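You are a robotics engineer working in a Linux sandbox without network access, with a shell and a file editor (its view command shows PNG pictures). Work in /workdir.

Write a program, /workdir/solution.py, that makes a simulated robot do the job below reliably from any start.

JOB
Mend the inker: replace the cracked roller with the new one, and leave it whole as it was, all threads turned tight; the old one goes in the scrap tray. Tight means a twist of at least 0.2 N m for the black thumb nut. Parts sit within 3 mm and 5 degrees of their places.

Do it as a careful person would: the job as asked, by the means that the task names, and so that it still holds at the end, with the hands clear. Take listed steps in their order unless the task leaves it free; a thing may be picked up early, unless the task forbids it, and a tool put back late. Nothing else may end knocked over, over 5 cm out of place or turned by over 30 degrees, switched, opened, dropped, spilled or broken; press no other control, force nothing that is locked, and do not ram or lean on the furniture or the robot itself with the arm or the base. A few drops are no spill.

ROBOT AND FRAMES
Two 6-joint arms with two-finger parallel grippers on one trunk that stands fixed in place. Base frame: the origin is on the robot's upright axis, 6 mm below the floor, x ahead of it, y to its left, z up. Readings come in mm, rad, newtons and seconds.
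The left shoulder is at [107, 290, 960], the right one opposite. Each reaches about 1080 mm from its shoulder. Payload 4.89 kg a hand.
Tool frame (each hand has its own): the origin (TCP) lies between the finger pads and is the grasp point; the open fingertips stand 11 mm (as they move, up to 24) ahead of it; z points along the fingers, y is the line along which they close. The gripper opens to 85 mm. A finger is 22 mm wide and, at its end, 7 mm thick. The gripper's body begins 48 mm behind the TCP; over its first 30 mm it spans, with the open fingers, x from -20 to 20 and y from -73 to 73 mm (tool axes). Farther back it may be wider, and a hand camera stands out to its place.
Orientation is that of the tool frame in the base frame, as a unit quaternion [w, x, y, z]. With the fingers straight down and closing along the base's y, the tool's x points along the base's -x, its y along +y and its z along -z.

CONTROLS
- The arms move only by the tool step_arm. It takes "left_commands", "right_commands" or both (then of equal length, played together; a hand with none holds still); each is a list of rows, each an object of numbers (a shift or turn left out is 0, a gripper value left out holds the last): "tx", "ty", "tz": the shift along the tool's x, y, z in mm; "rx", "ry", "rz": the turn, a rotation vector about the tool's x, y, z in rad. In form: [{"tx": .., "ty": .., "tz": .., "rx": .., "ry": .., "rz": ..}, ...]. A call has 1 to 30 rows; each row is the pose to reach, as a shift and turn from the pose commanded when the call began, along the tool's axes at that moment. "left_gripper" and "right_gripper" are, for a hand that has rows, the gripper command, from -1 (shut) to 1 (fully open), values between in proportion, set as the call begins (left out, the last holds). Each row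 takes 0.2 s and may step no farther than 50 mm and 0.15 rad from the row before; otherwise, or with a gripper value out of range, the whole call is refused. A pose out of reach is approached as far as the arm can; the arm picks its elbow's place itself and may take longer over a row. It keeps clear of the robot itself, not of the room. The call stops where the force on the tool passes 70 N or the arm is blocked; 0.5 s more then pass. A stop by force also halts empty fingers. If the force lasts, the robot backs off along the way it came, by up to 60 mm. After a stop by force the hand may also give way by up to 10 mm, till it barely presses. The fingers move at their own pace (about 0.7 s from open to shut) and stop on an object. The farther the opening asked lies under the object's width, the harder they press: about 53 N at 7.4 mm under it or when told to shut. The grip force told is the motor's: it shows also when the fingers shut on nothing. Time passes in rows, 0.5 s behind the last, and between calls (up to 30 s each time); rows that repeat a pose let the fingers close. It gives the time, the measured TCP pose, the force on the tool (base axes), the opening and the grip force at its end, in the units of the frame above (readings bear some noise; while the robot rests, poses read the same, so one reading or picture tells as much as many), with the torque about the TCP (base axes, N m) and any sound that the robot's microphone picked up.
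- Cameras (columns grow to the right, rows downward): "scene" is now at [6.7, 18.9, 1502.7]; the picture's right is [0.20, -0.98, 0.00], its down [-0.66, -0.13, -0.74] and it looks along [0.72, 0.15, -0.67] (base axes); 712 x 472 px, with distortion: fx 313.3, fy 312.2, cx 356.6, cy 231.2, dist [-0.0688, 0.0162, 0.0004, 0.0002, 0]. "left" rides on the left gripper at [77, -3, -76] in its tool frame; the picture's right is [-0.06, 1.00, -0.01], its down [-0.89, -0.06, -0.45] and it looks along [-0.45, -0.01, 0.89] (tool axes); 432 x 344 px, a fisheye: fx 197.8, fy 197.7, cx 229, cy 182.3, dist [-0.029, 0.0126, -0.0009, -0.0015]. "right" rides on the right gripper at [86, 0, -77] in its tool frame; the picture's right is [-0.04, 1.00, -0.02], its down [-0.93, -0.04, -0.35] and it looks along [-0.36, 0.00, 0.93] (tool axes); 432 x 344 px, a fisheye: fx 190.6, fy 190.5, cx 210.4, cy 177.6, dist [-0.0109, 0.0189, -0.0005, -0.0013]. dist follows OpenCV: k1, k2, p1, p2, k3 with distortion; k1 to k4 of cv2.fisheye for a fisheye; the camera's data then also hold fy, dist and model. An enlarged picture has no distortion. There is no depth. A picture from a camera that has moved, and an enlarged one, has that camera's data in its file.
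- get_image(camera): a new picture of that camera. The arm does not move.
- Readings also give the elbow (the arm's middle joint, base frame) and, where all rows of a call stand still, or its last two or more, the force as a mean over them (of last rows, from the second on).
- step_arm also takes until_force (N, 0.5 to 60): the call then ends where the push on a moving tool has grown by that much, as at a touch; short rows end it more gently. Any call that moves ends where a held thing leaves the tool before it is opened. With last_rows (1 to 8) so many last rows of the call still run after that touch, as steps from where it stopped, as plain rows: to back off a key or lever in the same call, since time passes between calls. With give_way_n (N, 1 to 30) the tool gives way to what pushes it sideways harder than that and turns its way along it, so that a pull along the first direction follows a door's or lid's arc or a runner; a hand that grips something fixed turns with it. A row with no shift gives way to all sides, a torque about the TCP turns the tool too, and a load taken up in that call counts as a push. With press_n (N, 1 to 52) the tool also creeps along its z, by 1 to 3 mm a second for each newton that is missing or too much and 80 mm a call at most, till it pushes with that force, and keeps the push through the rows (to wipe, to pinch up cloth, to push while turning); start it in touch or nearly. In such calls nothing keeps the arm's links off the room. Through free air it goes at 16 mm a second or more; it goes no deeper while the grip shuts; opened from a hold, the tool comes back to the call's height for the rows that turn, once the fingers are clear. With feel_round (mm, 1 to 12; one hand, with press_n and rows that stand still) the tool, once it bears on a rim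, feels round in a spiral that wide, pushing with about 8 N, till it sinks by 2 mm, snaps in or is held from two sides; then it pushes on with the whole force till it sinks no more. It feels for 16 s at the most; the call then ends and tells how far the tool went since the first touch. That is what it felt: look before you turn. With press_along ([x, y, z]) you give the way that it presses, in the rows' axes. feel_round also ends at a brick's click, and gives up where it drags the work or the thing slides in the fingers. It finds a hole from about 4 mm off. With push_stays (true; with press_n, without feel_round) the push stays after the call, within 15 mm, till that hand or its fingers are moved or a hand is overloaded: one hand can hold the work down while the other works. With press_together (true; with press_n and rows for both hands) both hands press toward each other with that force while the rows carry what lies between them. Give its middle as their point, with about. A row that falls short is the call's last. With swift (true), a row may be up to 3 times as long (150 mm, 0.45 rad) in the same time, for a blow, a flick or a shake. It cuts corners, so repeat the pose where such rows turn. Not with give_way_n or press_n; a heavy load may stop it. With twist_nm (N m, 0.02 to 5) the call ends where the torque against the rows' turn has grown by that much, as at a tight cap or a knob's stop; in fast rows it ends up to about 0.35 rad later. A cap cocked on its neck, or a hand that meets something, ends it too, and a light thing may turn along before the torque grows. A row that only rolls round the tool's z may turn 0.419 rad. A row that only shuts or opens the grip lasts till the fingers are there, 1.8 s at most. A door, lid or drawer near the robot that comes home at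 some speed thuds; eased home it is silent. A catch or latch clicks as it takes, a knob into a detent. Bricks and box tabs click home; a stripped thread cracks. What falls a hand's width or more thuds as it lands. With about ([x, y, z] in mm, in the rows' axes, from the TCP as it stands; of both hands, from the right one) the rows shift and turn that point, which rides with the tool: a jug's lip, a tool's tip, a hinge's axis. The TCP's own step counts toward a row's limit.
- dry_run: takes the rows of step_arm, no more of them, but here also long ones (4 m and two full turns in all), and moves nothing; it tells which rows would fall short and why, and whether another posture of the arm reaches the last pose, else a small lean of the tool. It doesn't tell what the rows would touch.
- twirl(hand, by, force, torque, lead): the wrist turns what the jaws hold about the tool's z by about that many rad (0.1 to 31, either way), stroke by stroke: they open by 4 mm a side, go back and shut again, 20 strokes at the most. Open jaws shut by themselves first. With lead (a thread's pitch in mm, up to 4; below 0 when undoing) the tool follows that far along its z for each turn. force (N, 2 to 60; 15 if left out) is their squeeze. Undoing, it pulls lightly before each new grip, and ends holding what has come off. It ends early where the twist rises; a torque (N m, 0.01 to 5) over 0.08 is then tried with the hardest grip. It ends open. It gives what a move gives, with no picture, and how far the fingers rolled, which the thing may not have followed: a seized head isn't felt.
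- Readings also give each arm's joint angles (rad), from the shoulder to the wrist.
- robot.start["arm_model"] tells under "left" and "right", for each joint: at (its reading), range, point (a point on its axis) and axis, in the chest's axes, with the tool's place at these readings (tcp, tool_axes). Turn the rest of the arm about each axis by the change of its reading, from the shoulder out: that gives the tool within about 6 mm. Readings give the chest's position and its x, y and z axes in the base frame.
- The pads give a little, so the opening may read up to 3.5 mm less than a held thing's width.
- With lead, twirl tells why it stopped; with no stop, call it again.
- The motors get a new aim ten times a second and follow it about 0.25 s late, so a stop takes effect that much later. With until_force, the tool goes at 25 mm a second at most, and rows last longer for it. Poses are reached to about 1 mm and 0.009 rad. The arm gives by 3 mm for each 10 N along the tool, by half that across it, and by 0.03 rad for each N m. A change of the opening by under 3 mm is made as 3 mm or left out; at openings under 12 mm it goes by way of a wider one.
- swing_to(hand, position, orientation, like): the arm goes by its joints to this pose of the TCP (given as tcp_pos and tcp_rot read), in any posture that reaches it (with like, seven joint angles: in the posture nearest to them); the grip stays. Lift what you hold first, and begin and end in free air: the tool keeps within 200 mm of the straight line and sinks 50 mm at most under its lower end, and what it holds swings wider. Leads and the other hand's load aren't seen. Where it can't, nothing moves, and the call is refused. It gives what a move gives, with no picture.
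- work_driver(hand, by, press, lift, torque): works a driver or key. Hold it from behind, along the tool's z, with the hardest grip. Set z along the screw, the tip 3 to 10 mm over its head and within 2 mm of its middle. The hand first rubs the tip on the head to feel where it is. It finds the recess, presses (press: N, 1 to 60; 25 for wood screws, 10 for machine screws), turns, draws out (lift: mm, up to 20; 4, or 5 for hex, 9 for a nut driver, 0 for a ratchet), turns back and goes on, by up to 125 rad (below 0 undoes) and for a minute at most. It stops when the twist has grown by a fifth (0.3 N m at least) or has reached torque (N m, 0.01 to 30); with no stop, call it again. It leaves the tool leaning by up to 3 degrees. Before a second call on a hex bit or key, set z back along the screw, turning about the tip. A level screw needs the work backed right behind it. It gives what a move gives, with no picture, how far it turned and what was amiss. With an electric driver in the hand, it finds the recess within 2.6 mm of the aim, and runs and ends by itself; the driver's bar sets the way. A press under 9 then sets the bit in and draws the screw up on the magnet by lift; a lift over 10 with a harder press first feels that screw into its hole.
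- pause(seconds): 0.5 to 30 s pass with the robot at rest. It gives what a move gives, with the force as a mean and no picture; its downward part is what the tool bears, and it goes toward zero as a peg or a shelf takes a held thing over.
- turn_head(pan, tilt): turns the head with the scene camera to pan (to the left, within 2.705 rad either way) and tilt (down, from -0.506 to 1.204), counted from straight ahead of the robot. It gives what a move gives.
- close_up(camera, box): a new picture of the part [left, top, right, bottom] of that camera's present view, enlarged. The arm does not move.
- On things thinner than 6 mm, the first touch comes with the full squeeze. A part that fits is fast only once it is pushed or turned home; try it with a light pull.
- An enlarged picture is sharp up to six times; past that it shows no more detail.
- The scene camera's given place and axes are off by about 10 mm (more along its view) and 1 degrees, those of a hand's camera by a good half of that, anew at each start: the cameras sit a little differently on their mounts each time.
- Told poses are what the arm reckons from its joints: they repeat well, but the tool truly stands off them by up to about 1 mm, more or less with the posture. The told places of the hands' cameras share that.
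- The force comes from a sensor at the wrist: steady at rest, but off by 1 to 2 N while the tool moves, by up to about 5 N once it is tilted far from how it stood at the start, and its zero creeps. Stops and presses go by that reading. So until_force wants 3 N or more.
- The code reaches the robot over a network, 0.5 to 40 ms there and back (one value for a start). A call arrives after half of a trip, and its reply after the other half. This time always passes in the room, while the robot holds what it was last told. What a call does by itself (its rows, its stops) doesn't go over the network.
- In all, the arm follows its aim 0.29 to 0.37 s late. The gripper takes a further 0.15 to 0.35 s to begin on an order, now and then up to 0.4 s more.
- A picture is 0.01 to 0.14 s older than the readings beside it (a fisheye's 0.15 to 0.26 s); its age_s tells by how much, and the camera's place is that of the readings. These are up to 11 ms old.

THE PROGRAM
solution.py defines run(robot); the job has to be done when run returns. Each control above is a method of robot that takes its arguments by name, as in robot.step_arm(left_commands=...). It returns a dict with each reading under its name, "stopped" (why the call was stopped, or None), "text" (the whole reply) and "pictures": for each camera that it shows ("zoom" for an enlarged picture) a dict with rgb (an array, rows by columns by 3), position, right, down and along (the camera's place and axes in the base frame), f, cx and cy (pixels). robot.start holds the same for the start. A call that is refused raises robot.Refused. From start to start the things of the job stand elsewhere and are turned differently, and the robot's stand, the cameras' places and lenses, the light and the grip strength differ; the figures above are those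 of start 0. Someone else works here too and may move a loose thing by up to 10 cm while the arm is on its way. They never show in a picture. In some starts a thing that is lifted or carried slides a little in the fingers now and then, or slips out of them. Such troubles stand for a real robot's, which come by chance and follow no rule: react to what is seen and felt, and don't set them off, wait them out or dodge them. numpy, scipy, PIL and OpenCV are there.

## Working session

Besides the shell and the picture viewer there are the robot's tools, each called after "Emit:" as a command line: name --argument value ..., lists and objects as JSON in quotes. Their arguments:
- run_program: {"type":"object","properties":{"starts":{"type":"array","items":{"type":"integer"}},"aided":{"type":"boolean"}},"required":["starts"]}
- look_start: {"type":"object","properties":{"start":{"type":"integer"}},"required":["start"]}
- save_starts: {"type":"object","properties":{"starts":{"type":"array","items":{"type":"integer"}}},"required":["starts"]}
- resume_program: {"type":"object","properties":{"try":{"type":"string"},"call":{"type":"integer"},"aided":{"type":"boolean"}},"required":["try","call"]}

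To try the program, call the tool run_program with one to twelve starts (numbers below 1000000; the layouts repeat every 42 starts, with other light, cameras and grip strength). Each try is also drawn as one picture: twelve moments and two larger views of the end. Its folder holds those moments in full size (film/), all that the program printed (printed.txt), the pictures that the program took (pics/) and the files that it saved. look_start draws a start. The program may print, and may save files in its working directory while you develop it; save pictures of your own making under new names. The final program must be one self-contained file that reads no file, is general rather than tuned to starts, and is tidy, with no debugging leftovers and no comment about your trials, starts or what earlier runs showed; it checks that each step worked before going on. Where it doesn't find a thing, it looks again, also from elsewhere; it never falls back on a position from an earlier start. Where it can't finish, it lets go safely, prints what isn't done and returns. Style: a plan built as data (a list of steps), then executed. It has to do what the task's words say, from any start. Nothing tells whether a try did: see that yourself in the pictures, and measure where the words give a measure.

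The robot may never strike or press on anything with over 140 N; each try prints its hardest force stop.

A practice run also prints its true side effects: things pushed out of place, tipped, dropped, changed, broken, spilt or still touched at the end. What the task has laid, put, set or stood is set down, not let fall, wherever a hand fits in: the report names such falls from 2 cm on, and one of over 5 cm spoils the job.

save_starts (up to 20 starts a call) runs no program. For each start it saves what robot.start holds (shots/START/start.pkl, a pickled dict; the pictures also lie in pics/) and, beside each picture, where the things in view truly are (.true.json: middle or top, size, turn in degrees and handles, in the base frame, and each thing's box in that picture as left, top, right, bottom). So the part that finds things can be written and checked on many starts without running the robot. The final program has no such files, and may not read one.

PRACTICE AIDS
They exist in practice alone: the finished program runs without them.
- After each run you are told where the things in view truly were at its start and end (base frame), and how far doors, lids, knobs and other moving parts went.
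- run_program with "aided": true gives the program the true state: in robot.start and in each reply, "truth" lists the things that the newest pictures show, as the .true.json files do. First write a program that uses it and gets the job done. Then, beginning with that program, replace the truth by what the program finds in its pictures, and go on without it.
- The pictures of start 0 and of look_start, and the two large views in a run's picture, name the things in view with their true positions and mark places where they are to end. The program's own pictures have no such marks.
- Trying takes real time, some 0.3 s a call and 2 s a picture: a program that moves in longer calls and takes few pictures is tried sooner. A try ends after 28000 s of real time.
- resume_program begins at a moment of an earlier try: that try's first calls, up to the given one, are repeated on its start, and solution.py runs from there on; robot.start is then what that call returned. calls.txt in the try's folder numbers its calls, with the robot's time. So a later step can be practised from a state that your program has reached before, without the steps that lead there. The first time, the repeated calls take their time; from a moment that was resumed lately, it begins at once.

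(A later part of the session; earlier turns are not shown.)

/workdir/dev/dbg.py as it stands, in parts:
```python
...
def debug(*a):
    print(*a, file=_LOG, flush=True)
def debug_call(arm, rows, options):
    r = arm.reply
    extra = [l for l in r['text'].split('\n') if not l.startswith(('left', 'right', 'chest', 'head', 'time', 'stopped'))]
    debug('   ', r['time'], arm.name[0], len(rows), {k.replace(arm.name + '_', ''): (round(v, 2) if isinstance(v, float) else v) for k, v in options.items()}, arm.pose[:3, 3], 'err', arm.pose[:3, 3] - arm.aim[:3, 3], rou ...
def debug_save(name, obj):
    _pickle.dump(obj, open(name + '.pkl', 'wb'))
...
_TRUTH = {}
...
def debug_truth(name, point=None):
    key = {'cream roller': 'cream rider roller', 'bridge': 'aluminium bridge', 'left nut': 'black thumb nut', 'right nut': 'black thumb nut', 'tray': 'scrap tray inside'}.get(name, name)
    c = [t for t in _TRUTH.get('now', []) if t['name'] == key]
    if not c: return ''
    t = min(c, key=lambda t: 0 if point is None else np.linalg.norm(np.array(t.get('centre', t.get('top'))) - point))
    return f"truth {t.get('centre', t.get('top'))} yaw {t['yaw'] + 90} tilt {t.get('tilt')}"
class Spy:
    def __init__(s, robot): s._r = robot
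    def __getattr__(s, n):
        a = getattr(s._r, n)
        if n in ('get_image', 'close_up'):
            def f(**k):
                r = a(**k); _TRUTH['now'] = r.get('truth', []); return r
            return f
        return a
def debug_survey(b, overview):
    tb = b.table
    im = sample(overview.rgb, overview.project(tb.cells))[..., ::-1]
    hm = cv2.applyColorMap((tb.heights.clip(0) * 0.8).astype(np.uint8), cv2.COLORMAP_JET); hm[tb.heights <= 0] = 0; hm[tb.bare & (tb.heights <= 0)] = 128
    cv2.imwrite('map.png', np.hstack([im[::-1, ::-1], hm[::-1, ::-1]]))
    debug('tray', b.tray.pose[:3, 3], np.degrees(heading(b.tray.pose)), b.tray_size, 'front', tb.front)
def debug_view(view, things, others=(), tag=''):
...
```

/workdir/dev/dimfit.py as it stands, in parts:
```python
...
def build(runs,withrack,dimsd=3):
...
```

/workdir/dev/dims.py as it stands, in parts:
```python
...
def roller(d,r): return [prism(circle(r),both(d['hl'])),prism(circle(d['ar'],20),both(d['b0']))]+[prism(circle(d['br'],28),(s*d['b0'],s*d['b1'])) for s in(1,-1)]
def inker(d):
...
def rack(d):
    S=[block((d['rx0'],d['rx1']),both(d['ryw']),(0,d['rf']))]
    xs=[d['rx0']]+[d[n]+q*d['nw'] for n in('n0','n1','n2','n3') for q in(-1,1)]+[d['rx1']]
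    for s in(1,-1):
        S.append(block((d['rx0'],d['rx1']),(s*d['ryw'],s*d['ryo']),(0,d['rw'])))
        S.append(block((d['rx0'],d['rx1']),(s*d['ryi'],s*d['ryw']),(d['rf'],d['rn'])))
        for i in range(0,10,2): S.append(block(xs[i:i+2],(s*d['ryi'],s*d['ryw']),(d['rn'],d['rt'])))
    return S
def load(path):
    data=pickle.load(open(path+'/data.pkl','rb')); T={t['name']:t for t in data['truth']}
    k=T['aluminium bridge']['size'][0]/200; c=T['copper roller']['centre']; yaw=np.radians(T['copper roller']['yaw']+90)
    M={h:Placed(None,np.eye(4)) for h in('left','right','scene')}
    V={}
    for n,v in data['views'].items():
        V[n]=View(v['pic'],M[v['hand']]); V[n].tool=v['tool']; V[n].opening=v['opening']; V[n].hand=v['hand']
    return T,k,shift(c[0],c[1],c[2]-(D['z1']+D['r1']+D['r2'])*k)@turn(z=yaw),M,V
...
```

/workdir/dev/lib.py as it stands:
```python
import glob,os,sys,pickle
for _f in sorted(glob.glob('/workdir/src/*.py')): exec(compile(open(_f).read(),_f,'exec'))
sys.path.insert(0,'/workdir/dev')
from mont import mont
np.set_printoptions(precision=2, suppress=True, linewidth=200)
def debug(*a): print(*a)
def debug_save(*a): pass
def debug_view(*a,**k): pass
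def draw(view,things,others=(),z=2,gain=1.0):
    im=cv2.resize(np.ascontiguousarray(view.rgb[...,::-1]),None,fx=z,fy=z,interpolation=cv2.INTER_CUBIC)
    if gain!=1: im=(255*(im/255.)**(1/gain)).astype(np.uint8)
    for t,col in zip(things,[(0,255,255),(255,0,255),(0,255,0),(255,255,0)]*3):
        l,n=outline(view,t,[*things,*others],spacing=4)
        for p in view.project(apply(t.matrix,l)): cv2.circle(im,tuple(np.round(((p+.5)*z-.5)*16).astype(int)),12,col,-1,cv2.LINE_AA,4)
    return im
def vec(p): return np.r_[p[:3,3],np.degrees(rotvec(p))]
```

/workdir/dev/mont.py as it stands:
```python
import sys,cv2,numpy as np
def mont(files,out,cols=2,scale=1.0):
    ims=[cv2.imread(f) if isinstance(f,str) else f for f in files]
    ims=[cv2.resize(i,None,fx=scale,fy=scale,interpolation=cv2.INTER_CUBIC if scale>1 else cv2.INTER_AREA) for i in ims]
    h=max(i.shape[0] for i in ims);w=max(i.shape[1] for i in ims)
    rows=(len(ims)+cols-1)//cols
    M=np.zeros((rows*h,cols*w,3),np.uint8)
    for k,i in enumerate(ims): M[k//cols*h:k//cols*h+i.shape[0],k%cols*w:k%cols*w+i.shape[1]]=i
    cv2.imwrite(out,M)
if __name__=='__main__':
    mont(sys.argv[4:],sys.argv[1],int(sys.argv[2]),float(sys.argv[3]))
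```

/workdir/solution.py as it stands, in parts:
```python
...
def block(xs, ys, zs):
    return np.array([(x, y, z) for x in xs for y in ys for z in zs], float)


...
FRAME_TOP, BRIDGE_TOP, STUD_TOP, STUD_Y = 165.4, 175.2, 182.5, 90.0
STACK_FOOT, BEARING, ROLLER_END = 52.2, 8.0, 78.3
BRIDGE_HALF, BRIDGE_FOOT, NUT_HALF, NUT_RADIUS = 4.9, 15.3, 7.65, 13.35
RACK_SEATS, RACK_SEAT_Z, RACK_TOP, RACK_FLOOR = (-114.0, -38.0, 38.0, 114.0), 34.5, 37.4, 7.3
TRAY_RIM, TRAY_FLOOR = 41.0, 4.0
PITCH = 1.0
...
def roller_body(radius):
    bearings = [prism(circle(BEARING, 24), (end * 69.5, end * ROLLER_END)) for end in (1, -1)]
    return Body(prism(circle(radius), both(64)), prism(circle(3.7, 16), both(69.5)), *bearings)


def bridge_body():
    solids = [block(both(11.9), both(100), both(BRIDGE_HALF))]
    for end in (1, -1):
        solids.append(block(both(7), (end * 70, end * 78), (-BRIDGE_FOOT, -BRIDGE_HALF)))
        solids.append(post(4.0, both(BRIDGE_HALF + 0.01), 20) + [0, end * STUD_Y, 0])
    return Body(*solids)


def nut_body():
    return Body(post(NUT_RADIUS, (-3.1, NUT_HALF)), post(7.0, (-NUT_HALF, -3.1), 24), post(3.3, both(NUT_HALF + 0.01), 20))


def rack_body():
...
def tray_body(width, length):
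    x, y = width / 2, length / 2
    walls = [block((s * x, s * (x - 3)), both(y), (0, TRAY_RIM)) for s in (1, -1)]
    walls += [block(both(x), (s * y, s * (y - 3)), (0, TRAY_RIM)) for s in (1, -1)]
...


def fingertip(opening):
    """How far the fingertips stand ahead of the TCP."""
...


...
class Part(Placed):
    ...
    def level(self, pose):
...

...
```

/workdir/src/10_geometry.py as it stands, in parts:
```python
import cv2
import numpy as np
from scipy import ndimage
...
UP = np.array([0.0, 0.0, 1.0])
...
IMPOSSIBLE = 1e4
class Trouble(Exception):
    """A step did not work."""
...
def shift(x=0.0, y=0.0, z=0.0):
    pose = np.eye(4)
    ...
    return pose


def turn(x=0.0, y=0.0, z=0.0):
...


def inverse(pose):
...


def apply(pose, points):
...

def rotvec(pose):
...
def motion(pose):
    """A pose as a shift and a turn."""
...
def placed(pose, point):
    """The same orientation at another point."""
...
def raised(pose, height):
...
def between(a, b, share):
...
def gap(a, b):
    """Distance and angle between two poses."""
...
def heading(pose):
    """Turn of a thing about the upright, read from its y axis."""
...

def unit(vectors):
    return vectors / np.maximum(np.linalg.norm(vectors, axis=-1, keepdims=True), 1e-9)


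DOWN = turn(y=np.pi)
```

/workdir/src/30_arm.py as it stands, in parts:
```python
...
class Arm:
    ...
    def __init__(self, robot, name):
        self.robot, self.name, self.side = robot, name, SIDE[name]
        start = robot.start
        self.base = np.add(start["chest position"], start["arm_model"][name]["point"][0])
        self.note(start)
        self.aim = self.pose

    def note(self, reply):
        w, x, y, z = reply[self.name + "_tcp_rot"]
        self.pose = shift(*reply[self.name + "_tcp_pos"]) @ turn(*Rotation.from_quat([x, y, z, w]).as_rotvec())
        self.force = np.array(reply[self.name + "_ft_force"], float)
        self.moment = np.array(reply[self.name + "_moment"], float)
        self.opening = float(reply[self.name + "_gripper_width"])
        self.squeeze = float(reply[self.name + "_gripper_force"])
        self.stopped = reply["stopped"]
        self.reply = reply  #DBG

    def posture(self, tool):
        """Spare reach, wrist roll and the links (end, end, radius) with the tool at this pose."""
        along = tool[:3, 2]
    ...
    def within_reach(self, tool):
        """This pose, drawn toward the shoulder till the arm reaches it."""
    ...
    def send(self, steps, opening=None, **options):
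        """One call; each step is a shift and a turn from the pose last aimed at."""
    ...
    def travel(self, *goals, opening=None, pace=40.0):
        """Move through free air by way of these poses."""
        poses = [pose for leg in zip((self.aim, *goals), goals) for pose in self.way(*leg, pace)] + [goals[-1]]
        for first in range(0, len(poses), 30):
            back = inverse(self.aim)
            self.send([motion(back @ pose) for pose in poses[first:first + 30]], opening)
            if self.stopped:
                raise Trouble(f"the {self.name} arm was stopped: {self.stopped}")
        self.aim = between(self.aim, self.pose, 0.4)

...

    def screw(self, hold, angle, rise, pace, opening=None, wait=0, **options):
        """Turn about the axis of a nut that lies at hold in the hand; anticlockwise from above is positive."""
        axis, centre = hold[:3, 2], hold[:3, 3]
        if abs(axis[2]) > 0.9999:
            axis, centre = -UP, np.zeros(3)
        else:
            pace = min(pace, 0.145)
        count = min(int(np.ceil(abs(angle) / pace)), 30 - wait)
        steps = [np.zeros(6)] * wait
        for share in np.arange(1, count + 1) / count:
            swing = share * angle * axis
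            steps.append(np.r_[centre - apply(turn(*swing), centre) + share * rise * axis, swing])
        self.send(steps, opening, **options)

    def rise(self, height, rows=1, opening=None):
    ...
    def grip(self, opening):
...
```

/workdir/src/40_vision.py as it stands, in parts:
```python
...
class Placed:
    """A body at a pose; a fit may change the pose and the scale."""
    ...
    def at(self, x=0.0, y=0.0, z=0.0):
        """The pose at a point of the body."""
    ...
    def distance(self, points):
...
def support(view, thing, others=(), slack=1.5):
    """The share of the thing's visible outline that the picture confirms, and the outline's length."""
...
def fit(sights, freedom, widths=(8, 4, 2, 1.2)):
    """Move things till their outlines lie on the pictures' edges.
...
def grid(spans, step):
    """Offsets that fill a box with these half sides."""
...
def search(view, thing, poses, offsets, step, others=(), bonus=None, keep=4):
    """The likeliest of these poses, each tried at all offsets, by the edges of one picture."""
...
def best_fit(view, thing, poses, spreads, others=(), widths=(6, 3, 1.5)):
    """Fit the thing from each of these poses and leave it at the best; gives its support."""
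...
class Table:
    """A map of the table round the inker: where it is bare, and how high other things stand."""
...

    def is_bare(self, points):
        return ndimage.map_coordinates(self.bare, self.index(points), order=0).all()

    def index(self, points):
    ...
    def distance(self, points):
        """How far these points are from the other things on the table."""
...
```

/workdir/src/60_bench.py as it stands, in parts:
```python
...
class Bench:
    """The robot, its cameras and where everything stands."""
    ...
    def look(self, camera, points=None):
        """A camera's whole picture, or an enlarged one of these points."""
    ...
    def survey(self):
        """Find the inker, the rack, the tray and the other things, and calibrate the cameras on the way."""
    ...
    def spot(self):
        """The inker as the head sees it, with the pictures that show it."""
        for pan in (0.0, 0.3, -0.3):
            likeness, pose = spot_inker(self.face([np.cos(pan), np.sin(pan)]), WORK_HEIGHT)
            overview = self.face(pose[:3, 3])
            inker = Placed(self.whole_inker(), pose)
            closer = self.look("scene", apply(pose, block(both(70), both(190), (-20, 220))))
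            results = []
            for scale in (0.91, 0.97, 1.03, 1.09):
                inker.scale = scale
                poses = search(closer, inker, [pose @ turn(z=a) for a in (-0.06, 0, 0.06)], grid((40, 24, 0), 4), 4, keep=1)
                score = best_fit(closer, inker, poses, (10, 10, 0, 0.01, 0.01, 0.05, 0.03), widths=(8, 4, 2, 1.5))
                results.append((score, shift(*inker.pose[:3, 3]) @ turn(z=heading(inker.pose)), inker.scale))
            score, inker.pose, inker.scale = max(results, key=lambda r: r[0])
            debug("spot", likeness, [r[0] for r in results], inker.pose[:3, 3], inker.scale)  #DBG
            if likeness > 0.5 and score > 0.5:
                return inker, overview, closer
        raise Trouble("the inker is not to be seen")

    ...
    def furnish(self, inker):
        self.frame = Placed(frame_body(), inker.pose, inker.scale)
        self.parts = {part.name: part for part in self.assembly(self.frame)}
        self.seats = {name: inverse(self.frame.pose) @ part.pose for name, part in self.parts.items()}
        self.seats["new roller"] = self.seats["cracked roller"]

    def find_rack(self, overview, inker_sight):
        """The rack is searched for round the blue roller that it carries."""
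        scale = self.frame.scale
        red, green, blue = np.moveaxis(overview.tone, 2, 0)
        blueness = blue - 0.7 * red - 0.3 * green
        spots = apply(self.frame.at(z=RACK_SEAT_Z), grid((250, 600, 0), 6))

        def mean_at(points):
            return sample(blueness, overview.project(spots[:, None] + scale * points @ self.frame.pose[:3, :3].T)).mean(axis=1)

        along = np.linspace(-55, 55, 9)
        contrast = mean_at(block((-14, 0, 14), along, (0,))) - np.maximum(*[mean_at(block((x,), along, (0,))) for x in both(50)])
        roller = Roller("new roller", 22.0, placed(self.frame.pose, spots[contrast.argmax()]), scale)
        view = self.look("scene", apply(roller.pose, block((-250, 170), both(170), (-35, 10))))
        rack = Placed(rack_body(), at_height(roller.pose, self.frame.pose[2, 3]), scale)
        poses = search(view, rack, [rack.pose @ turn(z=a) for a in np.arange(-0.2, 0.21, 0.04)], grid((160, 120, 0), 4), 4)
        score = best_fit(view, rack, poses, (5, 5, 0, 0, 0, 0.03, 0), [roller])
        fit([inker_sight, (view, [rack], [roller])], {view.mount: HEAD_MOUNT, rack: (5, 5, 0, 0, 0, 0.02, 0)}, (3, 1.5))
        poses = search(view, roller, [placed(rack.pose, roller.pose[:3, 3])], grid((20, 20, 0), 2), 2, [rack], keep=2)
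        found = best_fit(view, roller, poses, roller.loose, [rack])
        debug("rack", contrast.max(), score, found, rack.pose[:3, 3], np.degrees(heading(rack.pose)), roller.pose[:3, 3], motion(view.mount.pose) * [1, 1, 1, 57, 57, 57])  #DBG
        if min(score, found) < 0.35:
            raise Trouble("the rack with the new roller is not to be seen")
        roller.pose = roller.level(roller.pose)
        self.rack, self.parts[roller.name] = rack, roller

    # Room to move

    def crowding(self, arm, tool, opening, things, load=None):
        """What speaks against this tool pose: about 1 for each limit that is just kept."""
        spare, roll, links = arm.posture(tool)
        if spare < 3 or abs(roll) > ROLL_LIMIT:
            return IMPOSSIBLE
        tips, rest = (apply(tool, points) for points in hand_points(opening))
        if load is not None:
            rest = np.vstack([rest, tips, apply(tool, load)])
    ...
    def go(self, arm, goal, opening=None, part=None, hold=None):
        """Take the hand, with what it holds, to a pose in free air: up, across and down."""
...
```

View /workdir/pics/m.png

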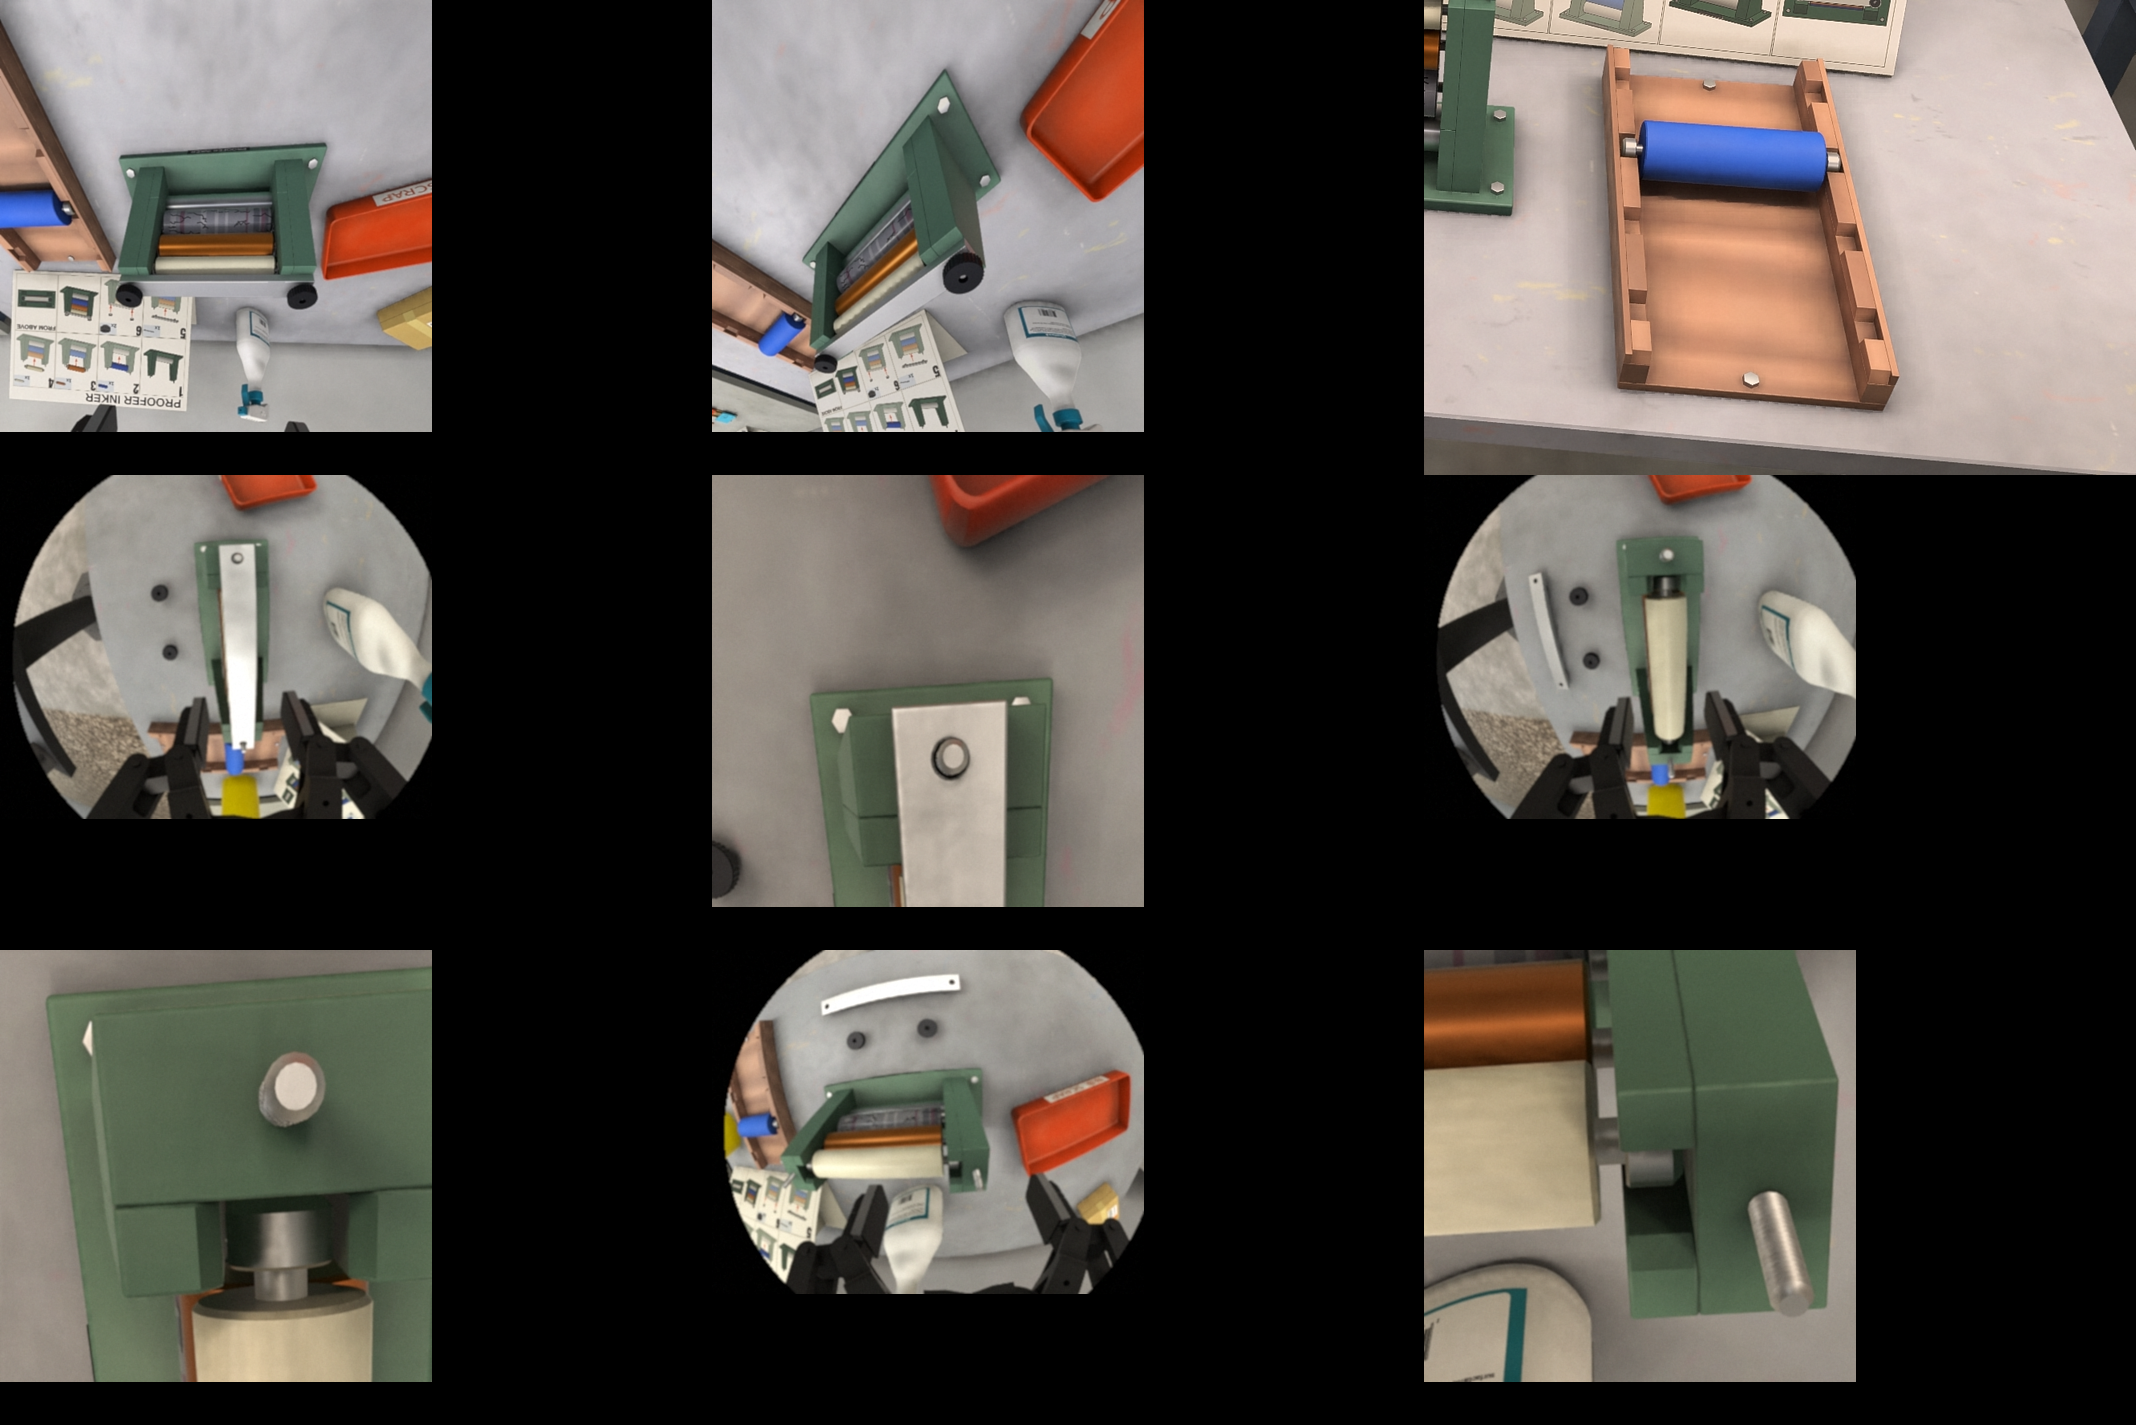

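```bash
cd /workdir && python3 - <<'EOF'
import re
def sub(path, old, new):
    s=open(path).read(); assert s.count(old)==1,(path,old,s.count(old)); open(path,'w').write(s.replace(old,new))
sub('src/10_geometry.py','import cv2\n','from collections import namedtuple\n\nimport cv2\n')
s=open('src/30_arm.py').read()
a=s.index('        self.aim = between(self.aim, self.pose, 0.4)'); b=s.index('    def screw(')
s=s[:a]+'''        self.aim = self.pose

    def feel(self, force, *legs):
        """Go by these legs (pose, mm a row) till something pushes back; tells whether it did."""
        steps, last = [], self.aim
        for goal, pace in legs:
            count = int(max(gap(last, goal)[0] / pace, gap(last, goal)[1] / 0.1)) + 1
            steps += [motion(inverse(self.aim) @ between(last, goal, (i + 1) / count)) for i in range(count)]
            last = goal
        self.send(steps[::-1][::len(steps) // 31 + 1][::-1], until_force=force)
        self.aim = self.pose
        return bool(self.stopped)

'''+s[b:]
open('src/30_arm.py','w').write(s)
EOF
cat > src/50_parts.py <<'EOF'


# ---------------------------------------------------------------- the loose parts

# A place for a part: its pose there, the thing that holds it, and how far it has to rise to come free.
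Spot = namedtuple("Spot", "pose holder depth")


class Part(Placed):
    """A loose part. half is half its width in the fingers, foot how far it reaches below its origin."""

    spins = [np.eye(4)]
    sides, leans = (np.pi / 2, -np.pi / 2), np.radians([0, -6, 6, -12, 12, -20, 20])

    def __init__(self, name, body, half, foot, pose, scale):
        super().__init__(body, pose, scale)
        self.name, self.half, self.foot = name, half * scale, foot * scale
        self.gape = 2 * self.half + 16
        self.spot = Spot(pose, None, 0.0)

    def grasp(self, side, lean, depth):
        """The tool's pose in the part's frame, with the fingertips this far below the part's origin."""
        ahead = (depth - 11 * abs(np.sin(lean))) / np.cos(lean)
        return turn(z=side) @ DOWN @ turn(y=lean) @ shift(z=ahead - fingertip(2 * self.half))

    def grasps(self):
        """Pairs of what speaks against a grasp and that grasp, the best first."""
        return sorted([(8 * lean ** 2 + 0.08 * (self.depths[0] - depth), self.grasp(side, lean, depth))
                       for side in self.sides for lean in self.leans for depth in self.depths], key=lambda g: g[0])

    def fills(self, arm):
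        """Whether the fingers are shut on something as wide as this part."""
        return arm.squeeze > 5 and -4 < arm.opening - 2 * self.half < 2.5

    def extent(self, pose, margin=0.0):
        """The corners of a box round the part at this pose."""
        corners = self.scale * self.body.corners
        return apply(pose, block(*zip(corners.min(axis=0) - margin, corners.max(axis=0) + margin)))

    def hull_points(self):
        low, high = self.scale * self.body.corners.min(axis=0), self.scale * self.body.corners.max(axis=0)
        return block((low[0], high[0]), np.linspace(low[1], high[1], 9), (low[2], high[2]))


class Roller(Part):
    spins = [turn(y=a) for a in np.radians(np.arange(-48, 49, 4))]
    depths, free_at = (16, 13.5, 11), FRAME_TOP + BEARING
    loose = (3, 3, 1.5, 0.01, 0, 0.03, 0)
    gripped = (0.5, 3, 3, 0.05, 0, 0.005, 0)

    def __init__(self, name, radius, pose, scale):
        super().__init__(name, roller_body(radius), radius, radius, pose, scale)


class Bridge(Part):
    depths, free_at = (11, 8, 5), STUD_TOP + BRIDGE_HALF
    loose = (3, 3, 1, 0.005, 0.01, 0.03, 0)
    gripped = (0.5, 3, 3, 0.05, 0.01, 0.005, 0)

    def __init__(self, name, pose, scale):
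        super().__init__(name, bridge_body(), 12.0, BRIDGE_FOOT, pose, scale)


class Nut(Part):
    spins = [turn(z=a) for a in np.radians(np.arange(-180, 180, 10))]
    sides, leans, free_at = (0.0,), np.radians([0, -8, -14]), STUD_TOP + NUT_HALF
    loose = (3, 3, 0.7, 0, 0, 0, 0)
    gripped = (3, 0.5, 2, 0.01, 0.04, 0, 0)

    def __init__(self, name, pose, scale):
        super().__init__(name, nut_body(), 13.6, NUT_HALF, pose, scale)
        self.depths = (self.foot - 2.5,)
EOF
python3 - <<'EOF'
def sub(path, old, new):
    s=open(path).read(); assert s.count(old)==1,(path,old,s.count(old)); open(path,'w').write(s.replace(old,new))
sub('/workdir/src/10_geometry.py','def unit(vectors):','''def levelled(pose):
    return shift(*pose[:3, 3]) @ turn(z=heading(pose))


def unit(vectors):''')
B='/workdir/src/60_bench.py'
sub(B,'results.append((score, shift(*inker.pose[:3, 3]) @ turn(z=heading(inker.pose)), inker.scale))','results.append((score, levelled(inker.pose), inker.scale))')
sub(B,'''        roller.pose = roller.level(roller.pose)
        self.rack, self.parts[roller.name] = rack, roller
''','''        self.rack, self.parts[roller.name] = rack, roller
        roller.spot = min(self.spots(roller, "rack"), key=lambda spot: gap(spot.pose, roller.pose))
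''')
sub(B,'''        self.seats["new roller"] = self.seats["cracked roller"]
''','''        self.seats["new roller"] = self.seats["cracked roller"]
        for part in self.parts.values():
            part.spot, = self.spots(part, "inker")
''')
sub(B,'''    # Room to move
''','''    # Looking at the parts

    def nearby(self, part):
        return [thing for thing in self.things(part) if thing.distance(part.extent(part.pose)).min() < 120]

    def confirm(self, arm, part):
        """Look at a part that lies before the hand and correct its pose; tells whether it is there."""
        view = self.look(arm.name, part.extent(part.pose, 16))
        others, believed = self.fingers(arm) + self.nearby(part), part.pose
        poses = [believed, *search(view, part, [believed], grid((12, 12, 0), 1), 1, others, keep=2)]
        score = best_fit(view, part, poses, part.loose, others)
        debug("  confirm", part.name, round(score, 2), motion(inverse(believed) @ part.pose) * [1, 1, 1, 57, 57, 57], part.pose[:3, 3], debug_truth(part.name, part.pose[:3, 3]))  #DBG
        debug_view(view, [part], others, f"{part.name} {score:.2f}")  #DBG
        if score < 0.35:
            part.pose = believed
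        return score >= 0.35

    def sight(self, arm, part, hold, spot):
        """How the part lies in the hand, and where the same picture shows its spot."""
        part.pose = arm.pose @ hold
        view = self.look(arm.name, np.vstack([part.extent(pose, 14) for pose in (part.pose, raised(spot.pose, spot.depth))]))
        fingers, goal = self.fingers(arm), spot.pose
        tilts = [arm.pose @ placed(turn(y=a) @ hold, hold[:3, 3]) for a in np.arange(-0.3, 0.31, 0.05)]
        poses = [part.pose, *search(view, part, tilts, grid((14, 0, 10), 1) @ arm.pose[:3, :3].T, 1, fingers, keep=2)]
        score = best_fit(view, part, poses, part.gripped, fingers)
        debug("  in hand", part.name, round(score, 2), motion(inverse(arm.pose @ hold) @ part.pose) * [1, 1, 1, 57, 57, 57], part.pose[:3, 3], debug_truth(part.name, part.pose[:3, 3]))  #DBG
        debug_view(view, [part], fingers, f"held {score:.2f}")  #DBG
        if score < 0.3:
            raise Trouble(f"the {part.name} is not to be seen in the hand")
        if spot.holder in (self.frame, self.rack):
            holder = Placed(spot.holder.body, spot.holder.pose, spot.holder.scale)
            fit([(view, [holder], [*fingers, *self.parts.values()])], {holder: (1.5, 1.5, 0.5, 0, 0, 0.004, 0)})
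            goal = holder.pose @ inverse(spot.holder.pose) @ goal
            debug("  holder", support(view, holder, [*fingers, *self.parts.values()]), motion(inverse(spot.holder.pose) @ holder.pose) * [1, 1, 1, 57, 57, 57])  #DBG
            debug_view(view, [part, holder], [*fingers, *self.parts.values()], f"held {score:.2f}")  #DBG
        return inverse(arm.pose) @ part.pose, goal

    # Places for the parts

    def spots(self, part, place):
        """Where the part can go in this place, the best first."""
        if place == "inker":
            seat = self.seats[part.name]
            return [Spot(self.frame.pose @ seat, self.frame, part.scale * part.free_at - seat[2, 3])]
        if place == "tray":
            return [Spot(self.tray.at(z=TRAY_FLOOR + part.foot), self.tray, TRAY_RIM - TRAY_FLOOR)]
        if place == "rack":
            seats = [self.rack.at(x, 0, RACK_SEAT_Z) for x in RACK_SEATS]
            return [Spot(seat, self.rack, part.scale * (RACK_TOP + BEARING - RACK_SEAT_Z)) for seat in seats
                    if all(other.distance(seat[None, :3, 3]) > 25 for other in self.parts.values() if other is not part)]
        return self.free_spots(part)

    def free_spots(self, part):
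        """Bare places on the table, near the inker's front and apart from the edge and from other things."""
        offsets = grid((220, 480, 0), 15)
        middles = apply(self.frame.pose, offsets)
        footprint = part.hull_points()[::2] * [1, 1, 0] @ self.frame.pose[:3, :3].T
        points = (middles[:, None] + footprint + 8 * UP).reshape(-1, 3)
        room = np.min([self.table.room(points), *[thing.distance(points) for thing in self.things(part)]], axis=0)
        room = room.reshape(len(middles), -1).min(axis=1)
        handy = (-110, 0.6 * self.seats[part.name][1, 3], 0)
        costs = np.linalg.norm(offsets - handy, axis=1) + 15 * (40 - room).clip(0)
        spots = []
        for best in np.argsort(costs):
            pose = placed(self.frame.pose, middles[best] + part.foot * UP)
            if room[best] > 15 and len(spots) < 6 and all(gap(pose, spot.pose)[0] > 60 for spot in spots):
                spots.append(Spot(pose, None, 0.0))
        return spots

    # Room to move
''')
V='/workdir/src/40_vision.py'
sub(V,'''    def is_bare(self, points):
        return ndimage.map_coordinates(self.bare, self.index(points), order=0).all()
''','''    def room(self, points):
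        """How far the bare table reaches round each point."""
        return self.CELL * ndimage.map_coordinates(ndimage.distance_transform_edt(self.bare), self.index(points), order=1)
''')
EOF
cat > src/70_job.py <<'EOF'


# ---------------------------------------------------------------- choosing hand and grasp

# How a part goes from where it is to a spot: the tool's pose is the part's pose @ spin @ grasp.
Choice = namedtuple("Choice", "cost spot spin")


def sweep(bench, arm, nut, grasp, pose):
    """The longest stroke round a nut on its stud: its cost, its first spin and its angle, anticlockwise."""
    tools = [pose @ spin @ grasp for spin in nut.spins]
    things, count = bench.things(nut), len(tools)
    costs = np.array([bench.crowding(arm, tool, nut.gape, things) + IMPOSSIBLE * (arm.posture(raised(tool, 18))[0] < 2) for tool in tools])
    runs = [(costs.take(range(first, first + steps + 1), mode="wrap").max() + 0.7 * count / steps, first, steps)
            for first in range(count) for steps in range(6, count)]
    cost, first, steps = min(runs)
    return cost, nut.spins[first], 2 * np.pi * steps / count


def choose_spin(bench, arm, part, grasp, spots, limit=IMPOSSIBLE):
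    """The best of these spots for the part in this grasp, and how the hand is turned round the part there."""
    best, things = Choice(limit, None, None), bench.things(part)
    for rank, spot in enumerate(spots):
        if isinstance(part, Nut) and spot.holder is bench.frame:
            cost, spin, angle = sweep(bench, arm, part, grasp, spot.pose)
            return Choice(cost, spot, spin @ turn(z=angle / 2)) if cost < limit else best
        tools = [(spot.pose @ spin @ grasp, spin) for spin in part.spins]
        options = [(0.3 * rank + 5 * (1 + tool[2, 2]) + 0.03 * arm.posture(tool)[1] ** 2, tool, spin) for tool, spin in tools]
        for cost, tool, spin in sorted(options, key=lambda option: option[0]):
            worst = 0.0
            for pose, opening in ((tool, 2 * part.half), (tool, part.gape), (tool @ shift(z=-20), part.gape),
                                  (raised(tool, spot.depth + 8), 2 * part.half)):
                if cost + worst < best.cost:
                    worst = max(worst, bench.crowding(arm, pose, opening, things))
            if cost + worst < best.cost:
                best = Choice(cost + worst, spot, spin)
    return best


def choose_grasp(bench, part, spots):
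    """The hand, the grasp and the spin for taking the part so that it can go to one of these spots."""
    best, source = (IMPOSSIBLE, None, None, None), [part.spot._replace(pose=part.pose)]
    for cost, grasp in part.grasps():
        for arm in bench.arms.values():
            start = choose_spin(bench, arm, part, grasp, source, best[0] - cost) if cost < best[0] else None
            if start and start.spot:
                end = choose_spin(bench, arm, part, grasp, spots, best[0] - cost - start.cost)
                if end.spot:
                    best = cost + start.cost + end.cost, arm, grasp, start.spin
    debug("  choice", round(best[0], 2), best[1] and (best[1].name, motion(best[2] @ DOWN), np.degrees(rotvec(best[3]))))  #DBG
    return best


# ---------------------------------------------------------------- the work

class Fitter:
    """Moves the parts. While a hand has one, hold is the part's pose in that hand."""

    def __init__(self, bench):
        self.bench, self.arm, self.hold = bench, None, None

    def bring(self, name, place):
        part = self.bench.parts[name]
        spots = self.bench.spots(part, place)
        self.take(part, spots)
        self.put(part, spots)

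    def threaded(self, part, spot):
        return isinstance(part, Nut) and spot.holder is self.bench.frame

    def take(self, part, spots):
        cost, arm, grasp, spin = choose_grasp(self.bench, part, spots)
        if cost > 40:
            raise Trouble(f"no hand has room to move the {part.name}")
        self.arm = arm
        hover = arm.within_reach(part.pose @ spin @ grasp @ shift(z=-38 - part.half))
        self.bench.go(arm, hover, part.gape)
        if not self.bench.confirm(arm, part):
            raise Trouble(f"the {part.name} is not where it was")
        tool = part.pose @ spin @ grasp
        if arm.feel(6, (tool @ shift(z=-20), 10), (tool @ shift(z=-4), 5)) or arm.feel(6, (tool, 2.5)):
            raise Trouble(f"the fingers met something on their way to the {part.name}")
        if self.threaded(part, part.spot):
            self.unscrew(part, grasp)
        else:
            arm.grip(0)
        if not part.fills(arm):
            raise Trouble(f"the fingers missed the {part.name}")
        self.hold = inverse(grasp)
        free = raised(arm.pose, part.spot.depth + 8)
        if arm.feel(25, (raised(arm.pose, 2), 2), (free, 10), (arm.within_reach(raised(free, 12)), 10)):
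            raise Trouble(f"the {part.name} did not come up")

    def put(self, part, spots):
        arm, bench = self.arm, self.bench
        _, spot, spin = choose_spin(bench, arm, part, inverse(self.hold), spots)
        height = spot.depth + (30 if self.threaded(part, spot) else 18)
        bench.go(arm, arm.within_reach(raised(spot.pose @ spin @ inverse(self.hold), height)), None, part, self.hold)
        self.hold, goal = bench.sight(arm, part, self.hold, spot)
        if self.threaded(part, spot):
            self.screw_on(part, goal, spot.depth)
        else:
            self.lower(part, goal @ spin @ inverse(self.hold), spot.depth)
        self.let_go(part)
        part.pose, part.spot = goal, spot
        if not bench.confirm(arm, part):
            raise Trouble(f"the {part.name} did not stay in its place")

    def lower(self, part, tool, depth):
        arm = self.arm
        arm.travel(raised(tool, depth + 9))
        if depth:
            self.line_up(part, raised(tool, depth))
            if arm.feel(6, (raised(tool, depth - 5), 1.2)):
                raise Trouble(f"the {part.name} does not go in")
        touched = arm.feel(8 if depth else 5, (raised(tool, 4), 10), (raised(tool, -6), 1.0))
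        debug("  lowered", touched, motion(inverse(tool) @ arm.pose), (arm.pose - tool)[2, 3])  #DBG
        if not touched or (arm.pose - tool)[2, 3] > 3:
            raise Trouble(f"the {part.name} does not go down")

    def line_up(self, part, tool):
        """Sink toward this pose in short moves, till the part's ends stand right over their places."""
        ends = apply(self.hold, part.hull_points())
        for height in (6.5, 4.5, 3):
            self.arm.travel(raised(tool, height))
            debug("  line up", np.abs(apply(self.arm.pose, ends) - apply(tool, ends))[:, :2].max())  #DBG
            if np.abs(apply(self.arm.pose, ends) - apply(tool, ends))[:, :2].max() < 0.35:
                break

    def let_go(self, part):
        arm, self.hold = self.arm, None
        arm.grip(part.gape)
        arm.travel(arm.aim @ shift(z=-20), arm.within_reach(arm.aim @ shift(z=-38 - part.half)), pace=20)

    # The thumb nuts

    def wind_to(self, hold, pose, gape=None):
        """Turn the hand round the nut till it has this pose's heading."""
        arm = self.arm
        angle = rotvec(inverse(arm.aim @ hold) @ pose)[2]
        roll = arm.posture(pose @ inverse(hold))[1] - arm.posture(arm.aim)[1]
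        angle += 2 * np.pi * np.round((roll - angle) / (2 * np.pi))
        if abs(angle) > 0.02:
            arm.screw(hold, angle, 0.0, 0.41)

    def is_held_down(self):
        """Try the nut with a light pull."""
        arm = self.arm
        height = arm.pose[2, 3]
        arm.rise(3.0, rows=3)
        debug("  pull", arm.pose[2, 3] - height, arm.force)  #DBG
        return arm.pose[2, 3] - height < 1.5

    def unscrew(self, nut, grasp):
        arm, hold = self.arm, inverse(grasp)
        _, spin, stroke = sweep(self.bench, arm, nut, grasp, nut.pose)
        self.wind_to(hold, nut.pose @ spin)
        for _ in range(int(70 / stroke)):
            arm.grip(0)
            if not nut.fills(arm):
                return
            arm.screw(hold, stroke, PITCH * stroke / (2 * np.pi), 0.41)
            if not self.is_held_down():
                return
            arm.rise(-3.0)
            arm.screw(hold, -stroke, 0.0, 0.41, 2 * nut.half + 10, wait=3)
        raise Trouble(f"the {nut.name} does not come off")

    def screw_on(self, nut, goal, depth):
        arm, hold = self.arm, self.hold
        _, spin, stroke = sweep(self.bench, arm, nut, inverse(hold), goal)
        spin = spin @ turn(z=stroke)
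        tool = goal @ spin @ inverse(hold)
        arm.travel(raised(tool, depth + 9))
        self.line_up(nut, raised(tool, depth))
        arm.feel(4, (raised(tool, 0), 0.8))
        debug("  nut down", (arm.pose - tool)[:3, 3])  #DBG
        raise Trouble("stop here")


PLAN = [
    ("left nut", "table"),
    ("right nut", "table"),
    ("bridge", "table"),
    ("cream roller", "rack"),
    ("copper roller", "rack"),
    ("cracked roller", "tray"),
    ("new roller", "inker"),
    ("copper roller", "inker"),
    ("cream roller", "inker"),
    ("bridge", "inker"),
    ("left nut", "inker"),
    ("right nut", "inker"),
]


def run(robot):
    robot = Spy(robot)  #DBG
    bench = Bench(robot)
    fitter = Fitter(bench)
    bench.survey()
    for name, place in PLAN:
        debug_step(bench, name, place)  #DBG
        fitter.bring(name, place)
EOF
cat >> dev/dbg.py <<'EOF'
def debug_state(b):
    hn = lambda h: None if h is None else 'frame' if h is b.frame else 'rack' if h is b.rack else 'tray'
    return dict(mounts={n: m.pose for n, m in b.mounts.items()}, frame=(b.frame.pose, b.frame.scale), rack=b.rack.pose, tray=(b.tray.pose, b.tray_size), table=dict(b.table.__dict__),
        parts={n: (p.pose, p.spot.pose, hn(p.spot.holder), p.spot.depth, {k: v for k, v in p.__dict__.items() if k not in ('body', 'pose', 'spot', 'half', 'foot', 'gape', 'depths')}) for n, p in b.parts.items()}, start=getattr(b, '_start', None) or {k: v for k, v in b.robot.start.items()},
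        scene=b.wide['scene'].told)
def debug_restore(robot, st):
    class R: start = st['start']
    b = Bench(R); b.robot = robot; b._start = st['start']
    for a in b.arms.values():
        a.robot = robot
        if robot: a.note({**robot.start, 'stopped': None}); a.aim = a.pose
    for n, m in b.mounts.items(): m.pose = st['mounts'][n]
    b.wide['scene'].told = st['scene']
    b.furnish(Placed(None, *st['frame'])); k = b.frame.scale
    b.rack = Placed(rack_body(), st['rack'], k); b.tray = Placed(tray_body(*st['tray'][1]), st['tray'][0]); b.tray_size = st['tray'][1]
    b.table = Table(b.frame.pose); b.table.__dict__.update(st['table'])
    b.parts['new roller'] = Roller('new roller', 22.0, np.eye(4), k)
    for n, (pose, sp, h, d, rest) in st['parts'].items():
        b.parts[n].__dict__.update(rest); b.parts[n].pose = pose; b.parts[n].spot = Spot(sp, h and getattr(b, h), d)
    return b
_STEP = [0]
def debug_step(b, *what):
    debug('STEP', _STEP[0], *what, 'calls', _CALLS[0], 'wall', round(_time.time() - _T0), 'cpu', round(_time.process_time()))
    debug_save('s%02d' % _STEP[0], debug_state(b)); _STEP[0] += 1
EOF
python3 - <<'EOF'
p='/workdir/dev/dbg.py'
s=open(p).read()
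a=s.index('class Spy:'); b=s.index('def debug_survey')
s=s[:a]+'''_CALLS = [0]
class Spy:
    def __init__(s, robot): s._r = robot
    def __getattr__(s, n):
        a = getattr(s._r, n)
        if n in ('start', 'Refused'): return a
        def f(**k):
            _CALLS[0] += 1
            r = a(**k)
            if n in ('get_image', 'close_up'): _TRUTH['now'] = r.get('truth', [])
            return r
        return f
'''+s[b:]
s=s.replace("debug('   ', r['time'], arm.name[0]","debug('   ', '#%d' % _CALLS[0], r['time'], arm.name[0]")
open(p,'w').write(s)
EOF
cat > dev/build.sh <<'EOF'
#!/bin/bash
# dev/build.sh [final | extra files...]
cd /workdir
if [ "$1" = final ]; then cat src/*.py | grep -v '#DBG$' > solution.py; else cat src/*.py dev/dbg.py "$@" > solution.py; fi
python3 -m pyflakes solution.py 2>/dev/null; python3 -c "import ast;ast.parse(open('solution.py').read())"; wc -l solution.py
EOF
chmod +x dev/build.sh; dev/build.sh; head -5 runs/010_start29/calls.txt | cut -c1-200; nproc
```

```text
1369 solution.py
1 3.5 s step_arm
2 6.7 s step_arm
3 7.8 s turn_head
4 8.8 s pause
5 8.8 s get_image
2
```

```bash
cd /workdir && cat dev/reach.py | head -12; cat > dev/plan_test.py <<'EOF'
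exec(open('/workdir/dev/lib.py').read())
import json,time
def debug(*a): pass
def layout(n):
    st=pickle.load(open(f'/workdir/shots/{n}/start.pkl','rb'))
    T={}
    for c in ('scene','left','right'):
        j=json.load(open(f'/workdir/shots/{n}/pics/000_{c}.true.json'))
        for t in (j if isinstance(j,list) else j['things']): T[t['name']]=t
    class R: start=st
    b=Bench(R)
    br=T['aluminium bridge']; k=max(br['size'])/200
    yaw=np.radians((br['yaw']+180)%180-90)
    P=shift(*br['centre'][:2],T['cracked roller']['centre'][2]-74.2*k)@turn(z=yaw)
    b.furnish(Placed(None,P,k))
    nr=T['new roller']['centre']
    b.rack=Placed(rack_body(),placed(P,[nr[0],nr[1],P[2,3]])@shift(-38*k),k)
    r=Roller('new roller',22.,b.rack.at(38,0,RACK_SEAT_Z),k); b.parts[r.name]=r
    r.spot=min(b.spots(r,'rack'),key=lambda s:gap(s.pose,r.pose))
    t=T['scrap tray inside']
    b.tray=Placed(tray_body(115,230),shift(*t['top'][:2],P[2,3])@turn(z=np.radians((t['yaw']+180)%180-90)))
    tb=b.table=Table(P); d=apply(inverse(P),tb.cells); tb.bare=(d[...,0]>-250)&(abs(d[...,1])<600); tb.air=np.full((85,141,46),300.)
    return b
if __name__=='__main__':
  for n in map(int,sys.argv[1:]):
    try: b=layout(n)
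    except KeyError as e: print(n,'missing',e); continue
    out=[];t0=time.time()
    for name,place in [s[-2:] for s in PLAN if s[-1] in('table','rack','tray','inker')]:
        p=b.parts[name]; sp=b.spots(p,place)
        cost,arm,grasp,spin=choose_grasp(b,p,sp)
        if arm is None: out.append('NONE'); e=Choice(0,sp[0],None)
        else:
            e=choose_spin(b,arm,p,grasp,sp)
            tl=lambda s:np.degrees(rotvec(s)[1])
            x=f'{sweep(b,arm,p,grasp,b.spots(p,"inker")[0].pose)[2]:.1f}' if isinstance(p,Nut) else f'{tl(spin):.0f}>{tl(e.spin):.0f}'
            out.append(f'{arm.name[0]}{cost:.1f}/{np.degrees(np.arcsin(grasp[2,0])):.0f}/{x}')
        p.pose,p.spot=e.spot.pose,e.spot
    print(n,' '.join(out),f'{time.time()-t0:.0f}s',flush=True)
EOF
python3 dev/plan_test.py 0 38 31 37
```

```text
import json,pickle,numpy as np,sys
sys.path.insert(0,'dev')
from base import *
for s in (0,1,38):
  d=pickle.load(open(f'shots/{s}/start.pkl','rb'))
  for h in('left','right'):
    m=d['arm_model'][h];P=np.array(m['point']);A=np.array(m['axis'])
    a=A[1]
    def dec(v): return round(float(v@a),1),round(float(np.linalg.norm(v-(v@a)*a)),1)
    print(h,P[0],[dec(P[j]-P[i]) for i,j in[(0,1),(1,3),(3,4),(4,5),(5,6)]],dec(np.array(m['tcp'])-P[6]))
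def reach(z): return np.sqrt(817**2-(z+242-960)**2)+100
print('test pose margin',reach(1330)-np.hypot(580,420))
0 l0.8/-0/5.8 l0.8/-0/5.8 l0.1/-0/0>0 l0.1/-0/0>0 l0.1/-0/0>0 l2.1/-0/-36>0 r2.1/-0/0>-36 l0.1/-0/0>0 l0.1/-0/0>0 l0.1/-0/0>0 l0.8/-0/5.8 l0.8/-0/5.8 5s
38 l0.8/-0/5.6 l3.0/-14/2.1 l0.1/-0/0>0 l0.4/-6/0>-12 r0.9/-0/-20>0 l1.9/-0/-36>0 r1.9/-0/-4>-36 r0.9/-0/0>-20 l0.4/-6/-12>0 l0.1/-0/0>0 l0.8/-0/5.6 l3.0/-14/2.1 4s
31 l0.8/-0/5.6 l1.8/-0/5.6 l0.1/-0/0>0 l0.1/-0/0>0 l0.5/6/0>-8 l1.9/-0/-36>0 r1.9/-0/0>-36 l0.5/6/-8>0 l0.1/-0/0>0 l0.1/-0/0>0 l0.8/-0/5.6 l1.8/-0/5.6 4s
37 r0.9/-0/5.6 r0.8/-0/5.6 r0.1/-0/0>0 r0.2/-0/0>0 r0.3/-0/-8>0 l5.1/6/-40>-12 r1.9/-0/0>-36 r0.2/-0/0>-8 r0.2/-0/0>0 r0.1/-0/0>0 r0.9/-0/5.6 r0.8/-0/5.6 4s
```

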